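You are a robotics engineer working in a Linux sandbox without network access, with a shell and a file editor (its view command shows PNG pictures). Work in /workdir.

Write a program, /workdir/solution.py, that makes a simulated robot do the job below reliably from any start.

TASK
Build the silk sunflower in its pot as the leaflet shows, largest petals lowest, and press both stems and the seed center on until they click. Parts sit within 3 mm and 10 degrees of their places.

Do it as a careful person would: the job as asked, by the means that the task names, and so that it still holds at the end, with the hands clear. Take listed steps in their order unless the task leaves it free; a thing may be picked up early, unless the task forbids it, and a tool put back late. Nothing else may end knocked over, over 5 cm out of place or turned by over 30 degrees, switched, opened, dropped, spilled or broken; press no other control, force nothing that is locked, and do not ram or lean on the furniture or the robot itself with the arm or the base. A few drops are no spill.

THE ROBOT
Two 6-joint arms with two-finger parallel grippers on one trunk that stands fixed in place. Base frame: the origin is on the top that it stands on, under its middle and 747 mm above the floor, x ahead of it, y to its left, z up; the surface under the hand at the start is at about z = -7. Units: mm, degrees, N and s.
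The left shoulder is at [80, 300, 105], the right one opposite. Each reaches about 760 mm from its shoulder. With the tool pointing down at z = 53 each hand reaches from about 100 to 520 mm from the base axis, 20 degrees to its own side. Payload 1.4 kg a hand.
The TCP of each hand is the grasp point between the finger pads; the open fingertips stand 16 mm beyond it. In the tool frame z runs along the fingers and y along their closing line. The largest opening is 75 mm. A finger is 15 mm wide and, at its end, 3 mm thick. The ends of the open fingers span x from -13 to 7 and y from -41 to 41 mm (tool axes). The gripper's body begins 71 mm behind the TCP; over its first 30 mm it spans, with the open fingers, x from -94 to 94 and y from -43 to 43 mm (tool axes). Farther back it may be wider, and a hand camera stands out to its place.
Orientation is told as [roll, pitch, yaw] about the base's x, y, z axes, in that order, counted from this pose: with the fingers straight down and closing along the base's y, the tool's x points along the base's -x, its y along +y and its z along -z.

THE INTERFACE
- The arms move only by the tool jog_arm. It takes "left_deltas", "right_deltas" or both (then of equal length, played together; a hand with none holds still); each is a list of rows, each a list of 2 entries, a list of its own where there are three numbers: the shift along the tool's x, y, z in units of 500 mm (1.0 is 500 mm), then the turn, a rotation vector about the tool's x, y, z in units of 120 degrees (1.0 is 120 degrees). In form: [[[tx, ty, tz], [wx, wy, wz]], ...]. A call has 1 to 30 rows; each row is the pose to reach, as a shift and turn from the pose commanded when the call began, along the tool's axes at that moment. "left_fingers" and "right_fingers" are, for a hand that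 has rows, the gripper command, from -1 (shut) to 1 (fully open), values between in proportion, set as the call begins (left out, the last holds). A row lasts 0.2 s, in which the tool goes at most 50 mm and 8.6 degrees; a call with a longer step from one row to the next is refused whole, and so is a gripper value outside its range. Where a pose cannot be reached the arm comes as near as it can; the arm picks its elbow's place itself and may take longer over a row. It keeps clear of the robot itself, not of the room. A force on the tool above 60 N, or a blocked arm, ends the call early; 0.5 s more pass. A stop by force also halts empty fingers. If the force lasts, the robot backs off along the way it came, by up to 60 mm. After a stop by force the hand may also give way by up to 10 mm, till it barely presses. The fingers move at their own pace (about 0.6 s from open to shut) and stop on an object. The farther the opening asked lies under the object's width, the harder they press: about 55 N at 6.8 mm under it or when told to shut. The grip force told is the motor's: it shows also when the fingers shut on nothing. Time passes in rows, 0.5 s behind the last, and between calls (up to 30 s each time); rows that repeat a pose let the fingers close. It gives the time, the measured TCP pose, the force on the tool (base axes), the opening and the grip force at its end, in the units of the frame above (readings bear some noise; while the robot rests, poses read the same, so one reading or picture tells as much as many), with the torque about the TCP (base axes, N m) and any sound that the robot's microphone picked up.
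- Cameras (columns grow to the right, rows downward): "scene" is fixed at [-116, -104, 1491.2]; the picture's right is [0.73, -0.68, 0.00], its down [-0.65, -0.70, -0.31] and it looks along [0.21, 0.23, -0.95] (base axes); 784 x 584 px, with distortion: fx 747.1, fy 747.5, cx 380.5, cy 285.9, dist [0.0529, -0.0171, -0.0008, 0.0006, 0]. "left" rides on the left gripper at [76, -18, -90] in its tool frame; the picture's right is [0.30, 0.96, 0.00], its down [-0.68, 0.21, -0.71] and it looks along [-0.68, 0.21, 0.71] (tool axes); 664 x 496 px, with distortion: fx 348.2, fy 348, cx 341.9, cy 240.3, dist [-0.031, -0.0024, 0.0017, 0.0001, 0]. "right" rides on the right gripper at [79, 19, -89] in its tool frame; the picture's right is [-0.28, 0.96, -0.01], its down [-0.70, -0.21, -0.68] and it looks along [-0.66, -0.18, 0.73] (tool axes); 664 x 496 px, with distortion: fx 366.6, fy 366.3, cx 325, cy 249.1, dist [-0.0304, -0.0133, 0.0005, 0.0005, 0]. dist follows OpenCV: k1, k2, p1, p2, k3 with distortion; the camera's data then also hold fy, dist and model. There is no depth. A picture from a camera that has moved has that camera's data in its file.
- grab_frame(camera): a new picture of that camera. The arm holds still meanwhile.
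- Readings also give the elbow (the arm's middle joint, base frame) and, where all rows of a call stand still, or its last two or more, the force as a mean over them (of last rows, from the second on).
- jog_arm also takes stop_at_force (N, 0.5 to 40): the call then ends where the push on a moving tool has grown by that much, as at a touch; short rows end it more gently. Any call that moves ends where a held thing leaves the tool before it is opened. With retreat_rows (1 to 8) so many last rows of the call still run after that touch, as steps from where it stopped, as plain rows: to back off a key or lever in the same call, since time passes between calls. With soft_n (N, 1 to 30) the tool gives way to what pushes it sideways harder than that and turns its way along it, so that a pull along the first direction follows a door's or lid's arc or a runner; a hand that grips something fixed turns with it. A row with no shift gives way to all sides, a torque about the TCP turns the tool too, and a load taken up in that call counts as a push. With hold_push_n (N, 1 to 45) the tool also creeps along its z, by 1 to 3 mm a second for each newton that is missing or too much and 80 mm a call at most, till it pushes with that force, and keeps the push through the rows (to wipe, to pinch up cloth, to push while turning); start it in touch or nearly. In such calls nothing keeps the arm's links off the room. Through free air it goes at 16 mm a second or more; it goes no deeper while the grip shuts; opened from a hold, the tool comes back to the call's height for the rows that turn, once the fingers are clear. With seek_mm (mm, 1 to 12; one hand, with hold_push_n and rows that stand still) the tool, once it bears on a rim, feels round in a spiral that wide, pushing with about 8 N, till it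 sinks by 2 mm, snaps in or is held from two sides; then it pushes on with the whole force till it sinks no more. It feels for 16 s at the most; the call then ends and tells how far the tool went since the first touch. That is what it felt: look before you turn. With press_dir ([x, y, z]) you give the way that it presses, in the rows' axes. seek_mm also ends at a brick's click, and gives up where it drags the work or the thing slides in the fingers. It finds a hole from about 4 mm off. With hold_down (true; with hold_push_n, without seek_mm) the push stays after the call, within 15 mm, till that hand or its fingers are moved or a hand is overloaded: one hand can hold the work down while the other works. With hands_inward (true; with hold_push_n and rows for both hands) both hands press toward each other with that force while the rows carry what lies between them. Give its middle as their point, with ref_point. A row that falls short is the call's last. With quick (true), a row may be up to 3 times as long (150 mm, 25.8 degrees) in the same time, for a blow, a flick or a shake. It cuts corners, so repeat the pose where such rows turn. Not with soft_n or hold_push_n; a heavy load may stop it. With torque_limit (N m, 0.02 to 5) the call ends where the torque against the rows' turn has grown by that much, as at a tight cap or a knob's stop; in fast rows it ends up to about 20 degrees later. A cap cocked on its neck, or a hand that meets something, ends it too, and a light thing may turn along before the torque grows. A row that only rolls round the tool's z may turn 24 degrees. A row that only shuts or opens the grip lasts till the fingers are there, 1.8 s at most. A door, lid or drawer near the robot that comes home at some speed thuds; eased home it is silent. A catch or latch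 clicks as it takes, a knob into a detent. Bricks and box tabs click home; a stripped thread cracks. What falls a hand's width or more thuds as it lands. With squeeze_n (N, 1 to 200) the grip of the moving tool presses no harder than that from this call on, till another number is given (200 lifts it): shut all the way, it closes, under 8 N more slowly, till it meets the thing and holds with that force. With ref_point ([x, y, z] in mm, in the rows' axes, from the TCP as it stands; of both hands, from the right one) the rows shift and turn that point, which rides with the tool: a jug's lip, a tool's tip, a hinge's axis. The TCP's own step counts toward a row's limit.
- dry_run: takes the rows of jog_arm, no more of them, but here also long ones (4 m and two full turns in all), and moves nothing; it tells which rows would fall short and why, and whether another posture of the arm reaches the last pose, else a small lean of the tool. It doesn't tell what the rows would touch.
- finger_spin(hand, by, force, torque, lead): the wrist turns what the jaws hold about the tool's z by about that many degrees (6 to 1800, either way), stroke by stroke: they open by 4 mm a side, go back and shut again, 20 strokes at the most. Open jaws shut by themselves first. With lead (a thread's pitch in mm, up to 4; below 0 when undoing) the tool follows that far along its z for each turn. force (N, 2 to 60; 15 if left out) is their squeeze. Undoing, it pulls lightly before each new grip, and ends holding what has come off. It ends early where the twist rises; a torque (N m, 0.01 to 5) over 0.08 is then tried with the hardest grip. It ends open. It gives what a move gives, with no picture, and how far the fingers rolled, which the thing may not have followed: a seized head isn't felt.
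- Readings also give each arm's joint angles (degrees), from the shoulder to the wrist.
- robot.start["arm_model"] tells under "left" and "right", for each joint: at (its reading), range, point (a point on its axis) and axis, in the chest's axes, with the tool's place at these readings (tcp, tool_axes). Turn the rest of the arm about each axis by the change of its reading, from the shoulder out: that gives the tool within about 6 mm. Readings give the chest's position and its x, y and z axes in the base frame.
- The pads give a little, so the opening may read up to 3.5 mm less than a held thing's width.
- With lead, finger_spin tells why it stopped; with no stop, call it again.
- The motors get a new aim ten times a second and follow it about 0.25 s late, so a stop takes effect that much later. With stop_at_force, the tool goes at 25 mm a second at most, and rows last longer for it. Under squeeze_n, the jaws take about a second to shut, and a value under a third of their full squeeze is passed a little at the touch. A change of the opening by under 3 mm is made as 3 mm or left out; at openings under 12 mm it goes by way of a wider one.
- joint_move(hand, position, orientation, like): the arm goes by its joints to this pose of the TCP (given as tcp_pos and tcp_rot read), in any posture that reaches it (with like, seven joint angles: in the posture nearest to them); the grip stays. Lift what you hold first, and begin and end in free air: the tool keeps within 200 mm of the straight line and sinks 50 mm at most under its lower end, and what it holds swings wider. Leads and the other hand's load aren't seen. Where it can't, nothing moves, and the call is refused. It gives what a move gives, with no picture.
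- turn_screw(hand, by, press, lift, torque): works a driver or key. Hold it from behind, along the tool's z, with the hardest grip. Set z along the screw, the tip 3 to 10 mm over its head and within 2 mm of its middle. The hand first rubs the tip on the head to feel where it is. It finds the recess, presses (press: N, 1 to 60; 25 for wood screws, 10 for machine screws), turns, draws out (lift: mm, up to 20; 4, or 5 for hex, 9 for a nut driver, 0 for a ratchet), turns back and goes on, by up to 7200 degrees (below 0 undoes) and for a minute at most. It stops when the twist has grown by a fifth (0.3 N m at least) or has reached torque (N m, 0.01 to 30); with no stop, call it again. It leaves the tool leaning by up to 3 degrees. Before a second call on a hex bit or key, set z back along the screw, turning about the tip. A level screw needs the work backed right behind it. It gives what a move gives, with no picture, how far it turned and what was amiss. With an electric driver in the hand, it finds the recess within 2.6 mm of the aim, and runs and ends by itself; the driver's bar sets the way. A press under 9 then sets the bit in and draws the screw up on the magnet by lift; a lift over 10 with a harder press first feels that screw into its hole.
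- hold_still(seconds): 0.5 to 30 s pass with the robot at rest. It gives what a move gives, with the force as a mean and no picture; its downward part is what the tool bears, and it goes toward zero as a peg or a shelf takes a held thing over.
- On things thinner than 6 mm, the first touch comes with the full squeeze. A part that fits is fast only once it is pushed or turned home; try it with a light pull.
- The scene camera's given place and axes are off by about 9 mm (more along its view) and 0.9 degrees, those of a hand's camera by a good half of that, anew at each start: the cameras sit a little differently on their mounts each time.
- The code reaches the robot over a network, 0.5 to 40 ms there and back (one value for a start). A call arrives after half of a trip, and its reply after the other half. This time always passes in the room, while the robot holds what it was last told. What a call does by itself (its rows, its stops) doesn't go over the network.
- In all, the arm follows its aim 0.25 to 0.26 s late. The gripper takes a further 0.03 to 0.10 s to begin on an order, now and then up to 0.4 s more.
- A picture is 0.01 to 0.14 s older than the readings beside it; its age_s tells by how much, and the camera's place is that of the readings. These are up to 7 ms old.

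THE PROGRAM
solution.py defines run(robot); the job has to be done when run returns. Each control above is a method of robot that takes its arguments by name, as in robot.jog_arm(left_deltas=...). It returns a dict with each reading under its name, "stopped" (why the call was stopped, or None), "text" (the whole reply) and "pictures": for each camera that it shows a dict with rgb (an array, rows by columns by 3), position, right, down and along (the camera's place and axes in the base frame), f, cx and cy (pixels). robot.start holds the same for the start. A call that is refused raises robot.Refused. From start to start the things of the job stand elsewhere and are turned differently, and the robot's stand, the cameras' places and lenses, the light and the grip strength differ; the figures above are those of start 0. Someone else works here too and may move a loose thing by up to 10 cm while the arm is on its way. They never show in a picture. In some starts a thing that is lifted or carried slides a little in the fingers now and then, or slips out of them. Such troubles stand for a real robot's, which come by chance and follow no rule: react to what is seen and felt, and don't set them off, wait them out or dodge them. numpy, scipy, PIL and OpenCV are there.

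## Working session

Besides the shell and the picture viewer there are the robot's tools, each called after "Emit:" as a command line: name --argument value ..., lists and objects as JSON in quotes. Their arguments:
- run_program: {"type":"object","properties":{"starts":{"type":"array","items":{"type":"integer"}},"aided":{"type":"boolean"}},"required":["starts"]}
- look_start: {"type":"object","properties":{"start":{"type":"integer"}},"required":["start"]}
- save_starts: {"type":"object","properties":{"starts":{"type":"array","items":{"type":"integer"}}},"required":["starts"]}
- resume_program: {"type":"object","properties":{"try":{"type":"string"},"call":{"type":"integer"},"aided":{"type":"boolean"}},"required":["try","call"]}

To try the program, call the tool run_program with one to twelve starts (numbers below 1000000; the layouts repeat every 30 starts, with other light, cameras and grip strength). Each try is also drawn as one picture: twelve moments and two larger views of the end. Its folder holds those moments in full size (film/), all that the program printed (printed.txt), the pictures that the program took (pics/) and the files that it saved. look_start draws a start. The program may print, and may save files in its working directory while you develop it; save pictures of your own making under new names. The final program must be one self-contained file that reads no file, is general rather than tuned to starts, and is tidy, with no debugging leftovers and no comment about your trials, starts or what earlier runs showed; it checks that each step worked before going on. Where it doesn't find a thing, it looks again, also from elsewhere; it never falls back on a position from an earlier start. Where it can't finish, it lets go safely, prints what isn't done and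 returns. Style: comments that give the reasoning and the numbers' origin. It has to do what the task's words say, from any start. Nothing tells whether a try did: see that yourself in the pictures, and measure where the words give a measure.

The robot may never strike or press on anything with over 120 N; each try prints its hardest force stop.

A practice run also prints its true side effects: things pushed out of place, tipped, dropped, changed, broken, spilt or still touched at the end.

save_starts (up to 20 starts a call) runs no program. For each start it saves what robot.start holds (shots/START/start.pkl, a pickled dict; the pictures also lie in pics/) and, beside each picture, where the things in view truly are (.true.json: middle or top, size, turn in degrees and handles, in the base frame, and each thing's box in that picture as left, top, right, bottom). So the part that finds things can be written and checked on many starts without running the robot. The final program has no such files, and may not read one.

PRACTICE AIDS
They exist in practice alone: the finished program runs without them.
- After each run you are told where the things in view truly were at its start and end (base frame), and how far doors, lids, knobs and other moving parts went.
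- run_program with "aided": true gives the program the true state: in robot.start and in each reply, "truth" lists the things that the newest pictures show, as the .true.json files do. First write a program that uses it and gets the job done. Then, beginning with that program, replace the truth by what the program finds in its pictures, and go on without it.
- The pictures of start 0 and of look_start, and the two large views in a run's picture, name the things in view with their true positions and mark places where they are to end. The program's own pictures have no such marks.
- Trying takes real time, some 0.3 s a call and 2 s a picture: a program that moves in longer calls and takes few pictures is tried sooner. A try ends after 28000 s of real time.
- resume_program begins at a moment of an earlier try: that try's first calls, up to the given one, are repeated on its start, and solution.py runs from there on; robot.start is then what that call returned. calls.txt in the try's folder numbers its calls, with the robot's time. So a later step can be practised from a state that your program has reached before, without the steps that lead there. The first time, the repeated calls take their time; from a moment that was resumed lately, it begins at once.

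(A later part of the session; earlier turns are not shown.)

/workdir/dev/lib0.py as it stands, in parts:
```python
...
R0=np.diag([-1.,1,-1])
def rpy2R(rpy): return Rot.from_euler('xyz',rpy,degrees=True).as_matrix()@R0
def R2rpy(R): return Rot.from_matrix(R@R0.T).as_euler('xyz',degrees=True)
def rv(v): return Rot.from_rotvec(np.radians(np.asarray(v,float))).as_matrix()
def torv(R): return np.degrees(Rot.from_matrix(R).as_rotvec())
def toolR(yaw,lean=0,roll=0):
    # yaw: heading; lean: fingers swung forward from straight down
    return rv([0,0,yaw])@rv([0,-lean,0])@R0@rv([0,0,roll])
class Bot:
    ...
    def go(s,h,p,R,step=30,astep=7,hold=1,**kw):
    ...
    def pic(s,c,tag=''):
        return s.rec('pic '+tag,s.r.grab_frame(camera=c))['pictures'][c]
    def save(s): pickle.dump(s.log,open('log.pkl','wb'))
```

Emit:
run_program --starts '[0]' --aided true

```text
start 0: the program ran to its end; ended at 13 s after 15 calls; force stops 0; side effects: none; picture: runs/004_start0/film.png
truly, at the start (base frame, mm): weighted cream planter middle [311.0, 184.0, 25.0], turned 102.0 degrees; red bow collar middle [172.0, 135.0, 0.0], turned 174.0 degrees; silk leaf middle [395.0, 7.0, 0.0], turned 168.0 degrees; silk leaf middle [254.0, -167.0, 0.0], turned 46.0 degrees; green calyx middle [607.0, 273.0, -3.0], turned -117.0 degrees; large petal ring middle [272.0, 389.0, -2.0], turned -112.0 degrees; middle petal ring middle [49.0, 658.0, -1.0], turned -124.0 degrees; small petal ring middle [460.0, 552.0, -3.0], turned 92.0 degrees; long lower stem middle [281.0, 74.0, 45.0], turned -127.0 degrees; thick upper stem middle [345.0, 87.0, 42.0], turned 120.0 degrees; brown seed center middle [385.0, -263.0, 2.0], turned -175.0 degrees; stem block middle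 [313.0, 81.0, 9.0], turned -79.0 degrees; leaflet middle [601.0, -70.0, 119.0], turned -81.0 degrees
truly, at the end (base frame, mm): weighted cream planter middle [311.0, 184.0, 25.0], turned 102.0 degrees; red bow collar middle [172.0, 135.0, 0.0], turned 174.0 degrees; silk leaf middle [395.0, 7.0, 0.0], turned 168.0 degrees; silk leaf middle [254.0, -167.0, 0.0], turned 46.0 degrees; green calyx middle [607.0, 273.0, -3.0], turned -117.0 degrees; large petal ring middle [272.0, 389.0, -2.0], turned -112.0 degrees; middle petal ring middle [49.0, 658.0, -1.0], turned -124.0 degrees; small petal ring middle [460.0, 552.0, -3.0], turned 92.0 degrees; long lower stem middle [281.0, 74.0, 45.0], turned -127.0 degrees; thick upper stem middle [345.0, 87.0, 42.0], turned 120.0 degrees; brown seed center middle [385.0, -263.0, 2.0], turned -175.0 degrees; stem block middle [313.0, 81.0, 9.0], turned -79.0 degrees; leaflet middle [601.0, -70.0, 119.0], turned -81.0 degrees
go right [ 300. -250.  200.] err [ 0.8  1.1 -2.4] [0.2 0.3 0.4] None [12.1, -21.1, 0.0, 107.1, 64.3, 90.6, 1.6] [1.9, -0.7, 2.6] 75.0 1.8 []
t: 1.8
left_tcp_pos: [396.9, 294.3, 115.8]
left_tcp_rot: [-0.7, 0.8, 0.0]
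left_force: [1.0, -0.1, -0.8]
left_ft_torque: [-0.03, -0.03, -0.01]
left_gripper_width: 75.0
left_grasp_force: 0.0
left_joint angles: [0.5, 25.2, 0.0, 76.1, 79.5, 89.3, 0.6]
left_elbow: [192.2, 298.9, 344.0]
right_tcp_pos: [300.8, -248.9, 197.6]
right_tcp_rot: [0.3, -29.7, 10.3]
right_force: [1.9, -0.7, 2.6]
right_ft_torque: [-0.02, 0.05, 0.09]
right_gripper_width: 75.0
right_grasp_force: 0.0
right_joint angles: [12.1, -21.1, 0.0, 107.1, 64.3, 90.6, 1.6]
right_elbow: [-13.0, -316.0, 350.9]
right joints allow a turn about the tool's z of: [120.0, -130.0]
chest position: [-0.2, -0.1, 105.0]
chest axes: [[1.0, 0.0, 0.0], [0.0, 1.0, 0.0], [0.0, 0.0, 1.0]]
go right [330. -90. 260.] err [ -3.1 -19.6  -7.8] [ 0.7 -1.3  0.2] None [36.8, 10.3, 0.0, 62.9, 87.2, 99.0, 25.2] [-0.9, -0.9, -2.3] 75.0 3.5 []
taken
go right [400.   0. 260.] err [ -66.4 -102.2   -9.1] [ 0.7 -1.3  0.4] None [37.1, 12.7, 0.0, 60.3, 87.5, 99.0, 25.3] [-1.6, -2.3, -2.5] 75.0 4.3 []
go right [ 400. -170.  260.] err [-65.5 -97.9  -9.4] [ 0.  -0.6 -0.2] None [6.6, -1.7, 0.0, 76.5, 84.6, 88.9, -3.1] [2.9, 1.1, 1.5] 75.0 6.2 []
go right [ 400. -170.  150.] err [-66.  -97.5  -4. ] [ 0.8 -1.9  0.1] None [6.9, 8.7, 0.0, 90.1, 79.2, 89.4, -3.2] [-0.1, -1.1, 1.2] 75.0 7.7 []
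go right [400. -50. 150.] err [-66.8 -98.1  -9.4] [ 1.2 -1.6  0.3] None [26.6, 16.5, 0.0, 81.8, 79.7, 89.6, 16.4] [-3.1, -2.3, -2.4] 75.0 9.2 []
go right [400.  20. 150.] err [-65.9 -97.9  -5.9] [ 1.3 -1.5  0.3] None [35.8, 25.7, 0.0, 68.3, 84.0, 89.8, 25.5] [-3.2, -2.7, -2.2] 75.0 10.6 []
go right [ 300. -250.  200.] err [-62.1 -99.5  -9.7] [ 0.1 -1.8 -0.3] None [-24.1, -33.8, 0.0, 115.2, 71.3, 73.1, -29.8] [2.1, 1.5, 0.0] 75.0 13.3 []
right hand would fall short: row 1 (row 1: joint 4 at its end (1 is at the shoulder); short by 188.0 mm and 0.0 degrees; no clear posture reaches the last pose from here)
```

```bash
cd /workdir; ls -R runs/004_start0; cat runs/004_start0/calls.txt | cut -c1-300; cat > dev/tile.py <<'E'
import sys,cv2,numpy as np
# tile.py out cols scale rot files...
out,cols,sc,rot=sys.argv[1],int(sys.argv[2]),float(sys.argv[3]),int(sys.argv[4])
ims=[]
for f in sys.argv[5:]:
    im=cv2.imread(f)
    if rot and 'scene' not in f: im=im[::-1,::-1]
    im=cv2.resize(im,(int(664*sc),int(496*sc)),interpolation=cv2.INTER_AREA if sc<1 else cv2.INTER_CUBIC).copy()
    cv2.putText(im,f.split('/')[-1][:-4],(3,14),0,.5,(0,0,255),1)
    ims.append(im)
while len(ims)%cols: ims.append(ims[0]*0)
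cv2.imwrite(out,np.vstack([np.hstack(ims[i:i+cols]) for i in range(0,len(ims),cols)]))
E
python3 dev/tile.py viz/a.png 2 1 1 runs/004_start0/pics/*right.png
```

```text
runs/004_start0:
calls.txt
film
film.png
log.pkl
pics
printed.txt
solution.py

runs/004_start0/film:
00_0s.png
01_0s.png
02_6s.png
03_6s.png
04_6s.png
05_6s.png
06_13s.png
07_13s.png
08_13s.png
09_13s.png
10_13s.png
11_13s.png

runs/004_start0/pics:
000_left.json
000_left.png
000_right.json
000_right.png
000_scene.json
000_scene.png
003_right.json
003_right.png
005_right.json
005_right.png
008_right.json
008_right.png
010_right.json
010_right.png
012_right.json
012_right.png
014_right.json
014_right.png
1 1.8 s jog_arm
2 3.5 s jog_arm
3 3.5 s grab_frame
4 4.3 s jog_arm
5 4.3 s grab_frame
6 6.2 s jog_arm
7 6.2 s grab_frame
8 7.7 s jog_arm
9 7.7 s grab_frame
10 9.2 s jog_arm
11 9.2 s grab_frame
12 10.6 s jog_arm
13 10.6 s grab_frame
14 13.3 s jog_arm
15 13.3 s dry_run
```

View /workdir/viz/a.png

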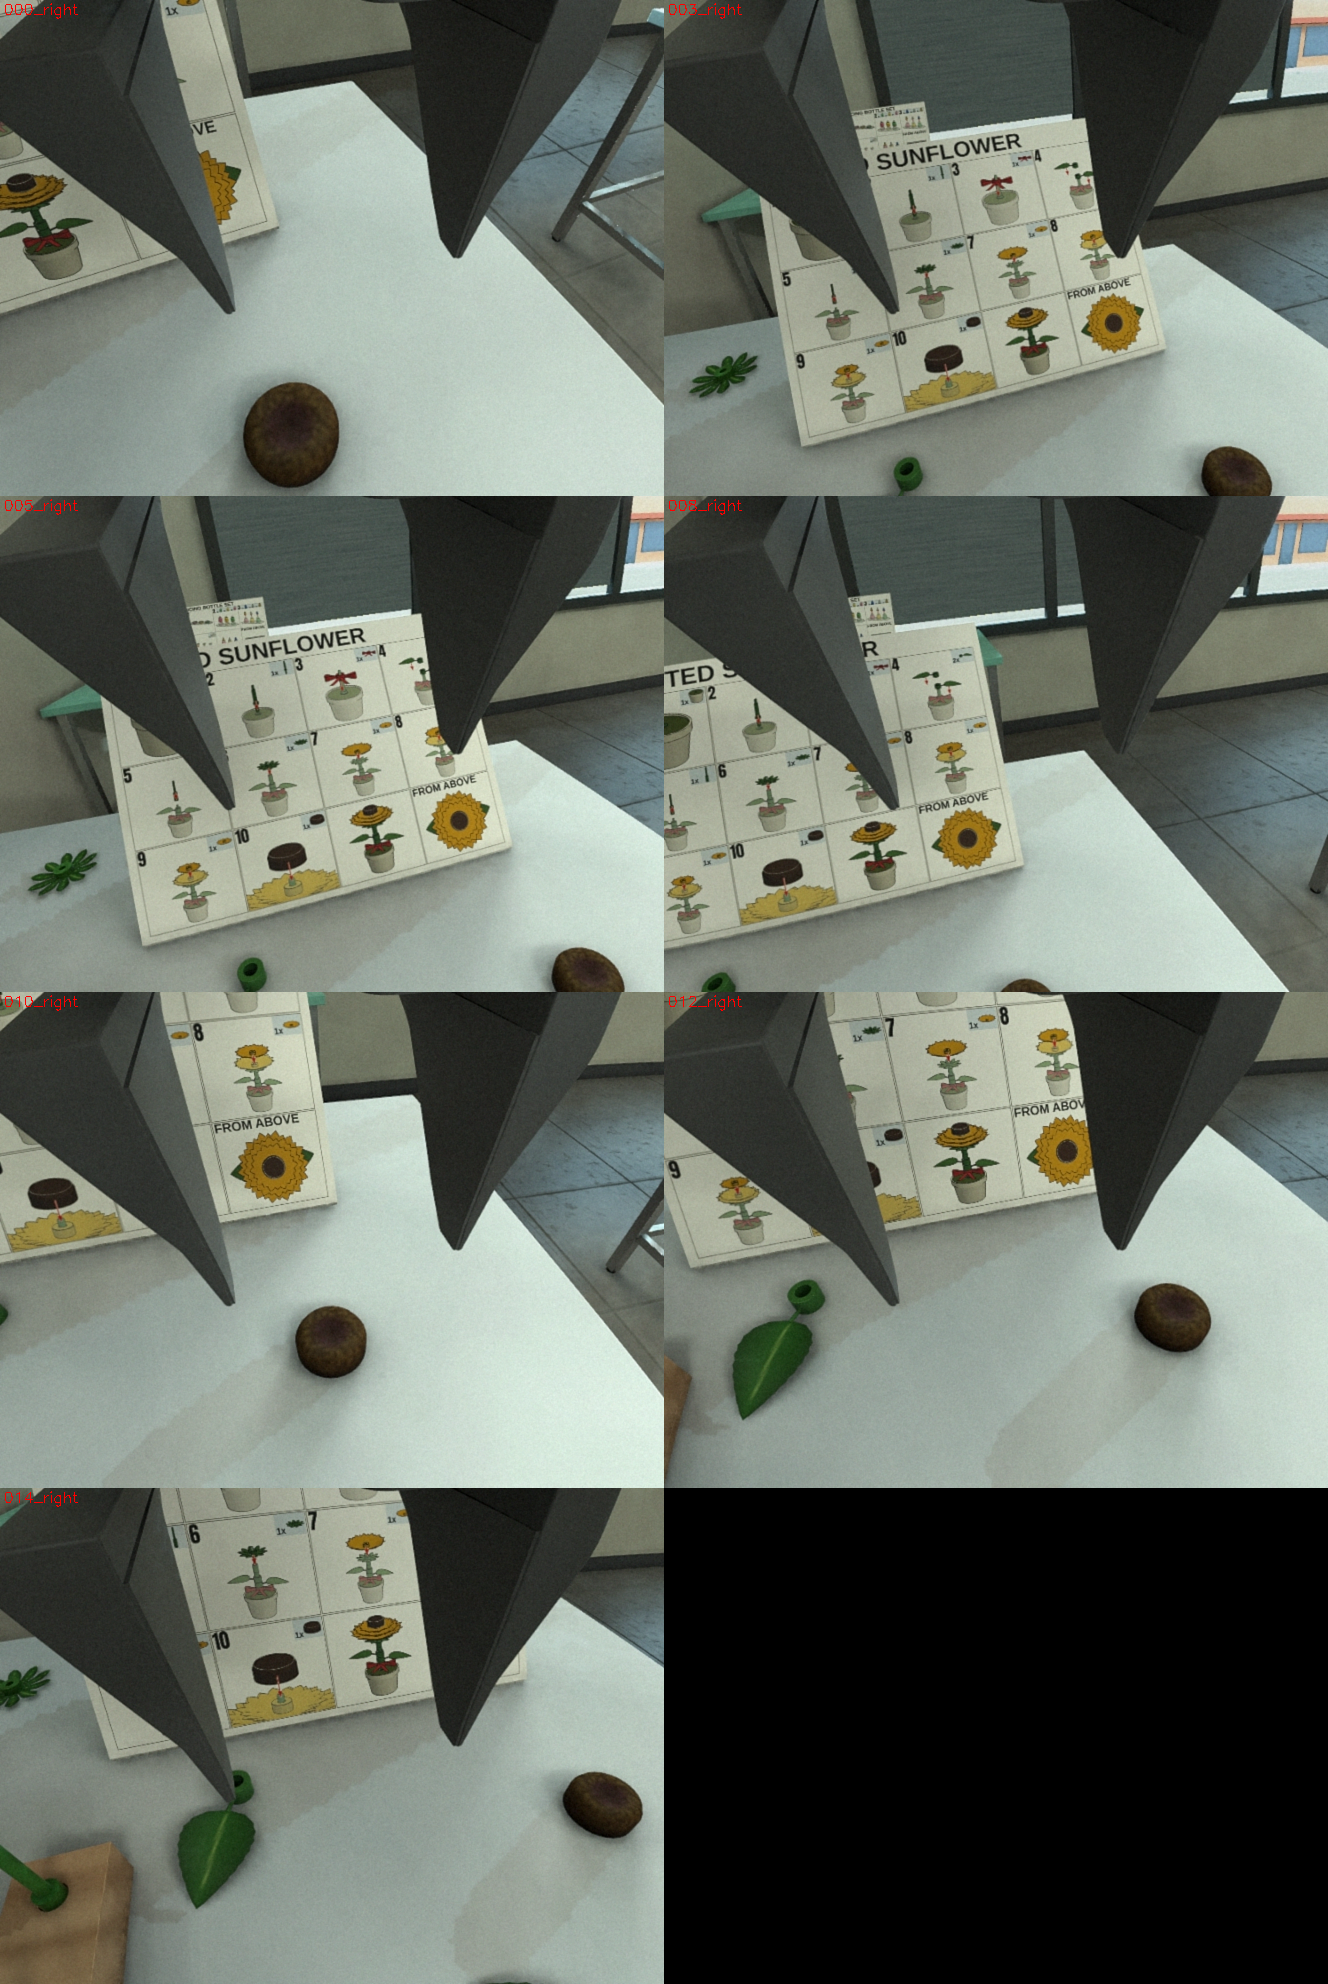

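```bash
cd /workdir; cat > dev/kin0.py <<'E'
import sys; sys.path.insert(0,'dev')
from lib0 import *
np.set_printoptions(suppress=True,precision=2,linewidth=200)
J=[0,1,3,4,5,6]
def fk(m,q,chest):
    p=np.array(m['tcp']);R=np.array(m['tool_axes']).T
    pts=[np.array(m['point'][j],float) for j in J]; ax=[np.array(m['axis'][j],float) for j in J]
    for k in range(5,-1,-1):
        j=J[k];T=rv(ax[k]/np.linalg.norm(ax[k])*(q[j]-m['at'][j]))
        p=pts[k]+T@(p-pts[k]);R=T@R
        for i in range(k+1,6): pts[i]=pts[k]+T@(pts[i]-pts[k]); ax[i]=T@ax[i]
    return p+chest,R,[a+chest for a in pts],ax
if __name__=='__main__':
  for s in (0,3,13,24,9):
    st=pickle.load(open(f'shots/{s}/start.pkl','rb'))
    for h in('left','right'):
        m=st['arm_model'][h]
        p,R,pts,ax=fk(m,[0,0,0,90,90,90,0],np.array([0,0,105.]))
        print(s,h,p,R2rpy(R),np.array(pts).ravel(),np.array(ax).ravel().round(2))
  L=pickle.load(open('runs/004_start0/log.pkl','rb'))
  st=pickle.load(open(f'shots/0/start.pkl','rb'))
  for d in L:
    p,R,_,_=fk(st['arm_model']['right'],d['right_joint angles'],np.array([0,0,105.])) if 'right_joint angles' in d else (None,)*4
    if p is None: print(d.keys()); continue
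    print(p-d['right_tcp_pos'],torv(R@rpy2R(d['right_tcp_rot']).T))
E
python3 dev/kin0.py
```

```text
0 left [280.95 300.02 188.72] [0.   0.   0.01] [ 60.   300.    64.1   80.   299.98 105.    80.   299.99 369.03 325.01 299.98 429.05 364.51 300.03 354.97 324.98 300.07 319.74] [ 0.  0. -1. -0.  1.  0. -0.  1.  0. -0.  1.  0.  1.  0. -0.  0.  0.  1.]
0 right [ 280.98 -300.03  188.75] [ 0.    0.01 -0.  ] [  60.   -300.     64.1    80.   -299.99  105.     79.96 -299.95  369.    325.03 -299.98  428.99  364.47 -300.03  354.99  324.98 -299.97  319.75] [ 0.  0.  1.  0.  1.  0.  0.  1.  0.  0.  1.  0. -1.  0.  0. -0.  0. -1.]
3 left [281.01 300.01 188.74] [ 0.    0.01 -0.01] [ 60.   300.    64.1   80.   299.99 105.    80.01 300.01 369.08 325.01 299.95 429.02 364.48 300.01 354.96 325.01 299.96 319.71] [ 0.  0. -1. -0.  1.  0. -0.  1. -0. -0.  1.  0.  1.  0. -0.  0. -0.  1.]
3 right [ 281.04 -299.95  188.7 ] [ 0.   -0.01  0.  ] [  60.   -300.     64.1    80.   -299.95  105.     79.94 -299.96  368.99  324.96 -299.99  429.07  364.5  -299.98  355.07  324.99 -299.94  319.73] [ 0.  0.  1. -0.  1.  0. -0.  1. -0. -0.  1. -0. -1. -0. -0.  0.  0. -1.]
13 left [280.97 299.98 188.78] [ 0.  0. -0.] [ 60.   300.    64.1   79.99 299.96 105.    79.97 300.01 369.07 325.04 299.97 429.07 364.48 299.95 355.06 325.01 300.01 319.77] [ 0.  0. -1. -0.  1.  0. -0.  1. -0. -0.  1.  0.  1.  0. -0.  0. -0.  1.]
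13 right [ 280.95 -299.97  188.77] [0. 0. 0.] [  60.   -300.     64.1    80.   -299.97  105.     79.96 -299.98  369.    325.   -299.98  429.08  364.44 -300.01  355.03  325.01 -300.05  319.76] [ 0.  0.  1.  0.  1.  0.  0.  1. -0.  0.  1. -0. -1.  0.  0. -0.  0. -1.]
24 left [280.99 300.   188.75] [-0.    0.01 -0.  ] [ 60.   300.    64.1   80.   299.99 105.    80.04 299.93 369.02 324.98 299.96 429.01 364.53 300.02 355.04 325.04 299.96 319.71] [ 0.  0. -1.  0.  1.  0.  0.  1.  0.  0.  1.  0.  1. -0. -0.  0.  0.  1.]
24 right [ 281.   -299.96  188.69] [ 0.   -0.01  0.  ] [  60.   -300.     64.1    80.01 -299.94  105.     80.02 -300.    369.02  324.93 -299.99  429.08  364.49 -299.97  355.04  325.04 -299.99  319.78] [ 0.  0.  1.  0.  1.  0.  0.  1.  0.  0.  1. -0. -1.  0. -0.  0.  0. -1.]
9 left [281.03 300.   188.7 ] [-0.  0.  0.] [ 60.   300.    64.1   80.   300.   105.    79.97 300.02 369.06 324.99 300.01 429.03 364.49 300.   354.95 324.96 299.99 319.71] [ 0.  0. -1. -0.  1.  0. -0.  1.  0. -0.  1.  0.  1.  0.  0.  0.  0.  1.]
9 right [ 280.97 -300.03  188.71] [ 0.01  0.   -0.01] [  60.   -300.     64.1    80.   -299.99  105.     80.03 -299.99  369.01  324.94 -300.    429.05  364.47 -300.05  355.05  324.95 -299.97  319.78] [ 0.  0.  1.  0.  1.  0.  0.  1. -0.  0.  1. -0. -1.  0.  0. -0.  0. -1.]
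[-0.16 -0.07  0.12] [ 0.01  0.   -0.04]
[ 0.05 -0.12  0.29] [ 0.09 -0.07 -0.04]
dict_keys(['stopped', 'text', 'taken', 'truth', 'pictures', 'tag', 'cmd'])
[ 0.28 -0.03  0.07] [ 0.06  0.02 -0.03]
dict_keys(['stopped', 'text', 'taken', 'truth', 'pictures', 'tag', 'cmd'])
[-0.16  0.43  0.06] [ 0.04 -0.02  0.12]
dict_keys(['stopped', 'text', 'taken', 'truth', 'pictures', 'tag', 'cmd'])
[-0.22 -0.12  0.12] [-0.01 -0.03 -0.  ]
dict_keys(['stopped', 'text', 'taken', 'truth', 'pictures', 'tag', 'cmd'])
[-0.08  0.02  0.05] [ 0.05  0.01 -0.11]
dict_keys(['stopped', 'text', 'taken', 'truth', 'pictures', 'tag', 'cmd'])
[-0.23 -0.56  0.14] [ 0.04 -0.01 -0.01]
dict_keys(['stopped', 'text', 'taken', 'truth', 'pictures', 'tag', 'cmd'])
[-0.29  0.06 -0.25] [0.04 0.05 0.03]
```

```bash
cd /workdir; cat >> dev/lib0.py <<'E'
SIDE={'left':1.,'right':-1.}
LIM=np.array([[-148,173],[-88,118],[2,175],[-88,88],[2,178],[-118,118]],float)
def ik(h,p,R):
    s=-SIDE[h]
    W=np.asarray(p,float)-R@np.array([44,0,166.3])-np.array([60,300*SIDE[h],105])
    a=np.degrees(np.arctan2(W[1],W[0]))
    M=rv([0,0,-a])@R@R0.T
    pit,x,z=Rot.from_matrix(M).as_euler('YXZ',degrees=True)
    w=np.array([np.hypot(W[0],W[1])-20,0,W[2]])+rv([0,pit,0])@np.array([0,0,74.])
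    d=np.hypot(w[0],w[2]); L1,L2=264.,np.hypot(245,60)
    c=(L1**2+d*d-L2**2)/(2*L1*d)
    if abs(c)>1: return None
    q2=np.degrees(np.arctan2(w[0],w[2])-np.arccos(c))
    e=w-L1*np.array([np.sin(np.radians(q2)),0,np.cos(np.radians(q2))])
    fore=np.degrees(np.arctan2(60,245)-np.arctan2(e[2],e[0]))
    return np.array([s*a,q2,fore-q2+90,pit-fore+90,90-s*x,-s*z])
def margin(h,p,R):
    q=ik(h,p,R)
    return -99 if q is None else min((q-LIM[:,0]).min(),(LIM[:,1]-q).min())
def head(h,p): return np.degrees(np.arctan2(p[1]-300*SIDE[h],p[0]-60))
E
cat > dev/t.py <<'E'
import sys; sys.path.insert(0,'dev')
from lib0 import *
np.set_printoptions(suppress=True,precision=1,linewidth=200)
L=pickle.load(open('runs/004_start0/log.pkl','rb'))
for d in L:
    if 'right_tcp_pos' in d:
        for h in ('right','left'): print(ik(h,d[h+'_tcp_pos'],rpy2R(d[h+'_tcp_rot'])),d[h+'_joint angles'])
for lean in (-10,0,10,20,30,40,50,60,90):
    print('lean',lean)
    for z in (0,60,120,180,220,260,300):
        ok=[r for r in range(0,800,10) if margin('left',[60+r,300,z],toolR(0,lean))>3]
        print('  ',z,(ok[0],ok[-1]) if ok else None,end='')
    print()
E
python3 dev/t.py
```

```text
[ 12.1 -21.1 107.1  64.3  90.6   1.6] [12.1, -21.1, 0.0, 107.1, 64.3, 90.6, 1.6]
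[ 0.5 25.2 76.  79.6 89.3  0.5] [0.5, 25.2, 0.0, 76.1, 79.5, 89.3, 0.6]
[36.8 10.4 62.8 87.3 99.  25.2] [36.8, 10.3, 0.0, 62.9, 87.2, 99.0, 25.2]
[ 0.5 25.2 76.  79.6 89.3  0.5] [0.6, 25.2, 0.0, 76.1, 79.5, 89.3, 0.6]
[37.2 12.7 60.4 87.5 99.1 25.3] [37.1, 12.7, 0.0, 60.3, 87.5, 99.0, 25.3]
[ 0.5 25.2 76.  79.6 89.3  0.5] [0.6, 25.2, 0.0, 76.1, 79.5, 89.3, 0.6]
[ 6.5 -1.7 76.5 84.6 88.9 -3.1] [6.6, -1.7, 0.0, 76.5, 84.6, 88.9, -3.1]
[ 0.5 25.2 76.  79.6 89.3  0.5] [0.5, 25.2, 0.0, 76.1, 79.5, 89.3, 0.6]
[ 6.9  8.8 90.  79.2 89.4 -3.2] [6.9, 8.7, 0.0, 90.1, 79.2, 89.4, -3.2]
[ 0.5 25.2 76.  79.6 89.3  0.5] [0.5, 25.2, 0.0, 76.1, 79.5, 89.3, 0.6]
[26.6 16.5 81.8 79.7 89.6 16.3] [26.6, 16.5, 0.0, 81.8, 79.7, 89.6, 16.4]
[ 0.5 25.2 76.  79.6 89.3  0.6] [0.5, 25.2, 0.0, 76.1, 79.5, 89.3, 0.6]
[35.9 25.9 68.1 84.1 89.8 25.5] [35.8, 25.7, 0.0, 68.3, 84.0, 89.8, 25.5]
[ 0.5 25.2 76.  79.6 89.3  0.5] [0.5, 25.2, 0.0, 76.1, 79.5, 89.3, 0.6]
[-24.1 -33.8 115.1  71.3  73.1 -29.7] [-24.1, -33.8, 0.0, 115.2, 71.3, 73.1, -29.8]
[ 0.5 25.2 76.  79.6 89.3  0.5] [0.6, 25.2, 0.0, 76.1, 79.5, 89.3, 0.6]
lean -10
   0 (0, 410)   60 (10, 370)   120 (110, 270)   180 None   220 None   260 None   300 None
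lean 0
   0 (0, 470)   60 (20, 430)   120 (80, 370)   180 None   220 None   260 None   300 None
lean 10
   0 (0, 510)   60 (30, 490)   120 (70, 450)   180 (150, 370)   220 None   260 None   300 None
lean 20
   0 (30, 550)   60 (30, 530)   120 (60, 500)   180 (110, 460)   220 (170, 400)   260 None   300 None
lean 30
   0 (70, 600)   60 (50, 580)   120 (50, 550)   180 (80, 510)   220 (120, 480)   260 (170, 430)   300 None
lean 40
   0 (120, 640)   60 (90, 620)   120 (80, 600)   180 (80, 560)   220 (90, 530)   260 (120, 500)   300 (160, 450)
lean 50
   0 (230, 680)   60 (140, 670)   120 (100, 650)   180 (100, 610)   220 (100, 590)   260 (100, 560)   300 (110, 520)
lean 60
   0 (290, 710)   60 (180, 700)   120 (150, 690)   180 (130, 660)   220 (130, 640)   260 (130, 610)   300 (130, 580)
lean 90
   0 (540, 770)   60 (460, 770)   120 (340, 770)   180 (240, 760)   220 (210, 750)   260 (180, 730)   300 (170, 710)
```

```bash
cd /workdir; cat > dev/e1.py <<'E'
def run(robot):
    b=Bot(robot)
    def look(h,p,lean,dz,back=0,tag=''):
        p=np.array(p,float); y=head(h,p); R=toolR(y,lean)
        t=p+[0,0,dz]-back*rv([0,0,y])[:,0]
        hi=max(150,t[2]); c=b.cmd[h]
        if np.linalg.norm((c[0]-t)[:2])>60:
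            b.go(h,[c[0][0],c[0][1],max(c[0][2],150)],c[1])
            b.go(h,[t[0],t[1],hi],R)
        b.go(h,t,R,hold=2); b.pic(h,tag)
    look('left',[311,184,58],0,55,25)
    look('left',[311,184,58],30,45,25)
    look('left',[272,389,5],0,45,20)
    look('left',[272,389,5],30,45,30)
    look('left',[460,552,5],30,40,30)
    look('left',[607,273,5],35,40,30)
    look('left',[172,135,5],0,45,20)
    look('left',[172,135,5],20,45,20)
    b.go('left',[200,200,180],toolR(-30,20))
    b.go('left',[300,400,180],toolR(20,20))
    look('right',[385,-263,10],30,40,30)
    look('right',[254,-167,5],0,45,20)
    look('right',[254,-167,5],35,40,20)
    b.go('right',[230,-100,150],toolR(55,35))
    look('right',[281,74,90],30,10,50)
    look('right',[281,74,90],40,-25,50)
    look('right',[345,87,90],40,10,40)
    look('right',[345,87,90],45,-25,50)
    b.go('right',[300,0,180],toolR(40,30))
    b.go('right',[480,-160,230],toolR(10,25)); b.pic('right')
    b.go('right',[460,-130,130],toolR(10,15)); b.pic('right')
    b.save()
E
cat dev/lib0.py dev/e1.py > solution.py
```

```text
(no output)
```

Emit:
run_program --starts '[0]' --aided true

```text
start 0: the program ran to its end; ended at 64 s after 54 calls; force stops 0; side effects: none; picture: runs/005_start0/film.png
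truly, at the start (base frame, mm): weighted cream planter middle [311.0, 184.0, 25.0], turned 102.0 degrees; red bow collar middle [172.0, 135.0, 0.0], turned 174.0 degrees; silk leaf middle [395.0, 7.0, 0.0], turned 168.0 degrees; silk leaf middle [254.0, -167.0, 0.0], turned 46.0 degrees; green calyx middle [607.0, 273.0, -3.0], turned -117.0 degrees; large petal ring middle [272.0, 389.0, -2.0], turned -112.0 degrees; middle petal ring middle [49.0, 658.0, -1.0], turned -124.0 degrees; small petal ring middle [460.0, 552.0, -3.0], turned 92.0 degrees; long lower stem middle [281.0, 74.0, 45.0], turned -127.0 degrees; thick upper stem middle [345.0, 87.0, 42.0], turned 120.0 degrees; brown seed center middle [385.0, -263.0, 2.0], turned -175.0 degrees; stem block middle [313.0, 81.0, 9.0], turned -79.0 degrees; leaflet middle [601.0, -70.0, 119.0], turned -81.0 degrees
truly, at the end (base frame, mm): weighted cream planter middle [311.0, 184.0, 25.0], turned 102.0 degrees; red bow collar middle [172.0, 135.0, 0.0], turned 174.0 degrees; silk leaf middle [395.0, 7.0, 0.0], turned 168.0 degrees; silk leaf middle [254.0, -167.0, 0.0], turned 46.0 degrees; green calyx middle [607.0, 273.0, -3.0], turned -117.0 degrees; large petal ring middle [272.0, 389.0, -2.0], turned -112.0 degrees; middle petal ring middle [49.0, 658.0, -1.0], turned -124.0 degrees; long lower stem middle [282.0, 61.0, 45.0], turned -116.0 degrees; thick upper stem middle [344.0, 81.0, 42.0], turned 127.0 degrees; brown seed center middle [385.0, -263.0, 2.0], turned -175.0 degrees; leaflet middle [601.0, -70.0, 119.0], turned -81.0 degrees; stem block middle [313.0, 71.0, 9.0], turned -72.0 degrees
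.7, -0.2] 75.0 36.6 []
go right [ 355.2 -266.4   50. ] err [-0.7 -1.   0.2] [ 0.3  0.7 -0.3] None [6.1, -8.8, 0.0, 132.2, 27.3, 89.7, 0.1] [4.1, -0.7, 1.0] 75.0 38.5 []
go right [ 355.2 -266.4  150. ] err [ 0.1  0.3 -6.6] [ 0.2  0.8 -0.1] None [6.4, -11.7, 0.0, 113.0, 49.5, 89.7, 0.1] [-1.3, -2.0, -4.2] 75.0 40.1 []
go right [ 237.5 -178.3  150. ] err [ 0.1 -4.7 -2.9] [-0.2 -0.5  0.2] None [33.9, -3.5, 0.0, 102.9, 80.3, 90.5, -0.7] [-1.6, -0.6, -2.0] 75.0 42.0 []
go right [ 237.5 -178.3   50. ] err [ 1.5 -1.   4.3] [-0.1 -0.8  0.1] None [34.4, -0.9, 0.0, 121.7, 58.6, 90.5, -0.1] [-1.0, -0.6, 1.9] 75.0 43.7 []
go right [ 237.5 -178.3   45. ] err [-0.1 -0.8  1.3] [-0.3  0.6 -0.1] None [34.2, -34.9, 0.0, 150.6, 30.1, 89.9, -0.1] [1.3, -1.3, 1.0] 75.0 45.6 []
go right [ 230. -100.  150.] err [ 0.2 -2.2 -1.1] [ 0.2 -0.2 -0.9] None [47.9, -25.2, 0.0, 122.9, 47.2, 86.5, -5.1] [-0.4, -2.7, -2.8] 75.0 47.3 []
go right [ 230. -100.  150.] err [ 0.2 -2.2 -1.1] [ 0.2 -0.2 -0.9] None [47.9, -25.2, 0.0, 122.9, 47.2, 86.5, -5.1] [-1.2, -2.4, -1.6] 75.0 48.2 []
go right [255.6  31.  150. ] err [ 0.1 -3.  -1.6] [ 0.3 -0.2  0.3] None [59.1, 5.7, 0.0, 95.7, 48.2, 89.7, -0.5] [-2.0, -3.3, -1.4] 75.0 49.9 []
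go right [255.6  31.  100. ] err [-0.1 -1.7  3.9] [ 0.3 -0.2  0.3] None [59.2, 6.4, 0.0, 105.2, 38.0, 89.7, -0.4] [-0.1, 0.2, 2.2] 75.0 51.2 []
go right [255.6  31.   65. ] err [ 0.7 -1.1 -4. ] [-0.6  0.5  0. ] None [59.1, 2.6, 0.0, 123.0, 15.2, 89.7, -0.1] [0.5, 3.2, 0.3] 75.0 52.5 []
go right [255.6  31.  150. ] err [-0.8 -4.5 -8.6] [-0.8  0.6  0.1] None [59.0, -1.9, 0.0, 108.7, 34.2, 89.6, -0.3] [0.2, 0.4, -3.3] 75.0 53.9 []
go right [321.3  54.8 150. ] err [-3.7 -0.4  0.6] [ 0.4 -0.2  0.5] None [53.9, 9.4, 0.0, 95.1, 35.0, 89.8, -0.1] [-2.8, -2.3, -2.1] 75.0 55.2 []
go right [321.3  54.8 100. ] err [-0.3  1.3  7.4] [ 0.4 -0.2  0.2] None [53.7, 11.1, 0.0, 103.1, 25.3, 89.8, -0.1] [-1.2, 0.2, 1.4] 75.0 56.5 []
go right [315.4  46.7  65. ] err [ 4.5 10.6 12. ] [ 2.6 -1.   0.1] None [53.7, 8.7, 0.0, 117.2, 6.4, 89.5, 0.5] [1.7, 3.0, 2.3] 75.0 57.8 []
go right [300.   0. 180.] err [-2.8  1.2 -0.1] [ 0.8 -0.3  1.1] None [53.1, 6.7, 0.0, 87.5, 55.5, 95.8, 10.6] [-2.8, -2.8, -2.1] 75.0 59.5 []
go right [ 480. -160.  230.] err [-1.3  0.3  3.8] [ 0.1 -1.1 -0.2] None [19.3, 35.3, 0.0, 32.4, 86.6, 94.2, 8.6] [-4.8, -1.4, -4.3] 75.0 62.0 []
go right [ 460. -130.  130.] err [-1.  -4.3  1.7] [-0.6 -0.1  0.3] None [22.8, 33.5, 0.0, 58.7, 73.1, 93.8, 11.9] [2.7, 1.5, 1.8] 75.0 63.5 []
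```

```bash
cd /workdir; ls runs/005_start0/pics/*png | xargs -n1 basename | tr '\n' ' '; python3 dev/tile.py viz/a.png 3 1 1 $(ls runs/005_start0/pics/*png | grep -v 000_ | head -9);  python3 dev/tile.py viz/b.png 3 1 1 $(ls runs/005_start0/pics/*png | grep -v 000_ | tail -n +10)
```

```text
000_left.png 000_right.png 000_scene.png 004_left.png 007_left.png 012_left.png 014_left.png 019_left.png 024_left.png 029_left.png 031_left.png 036_right.png 041_right.png 043_right.png 049_right.png 052_right.png 056_right.png 059_right.png 062_right.png 065_right.png 
```

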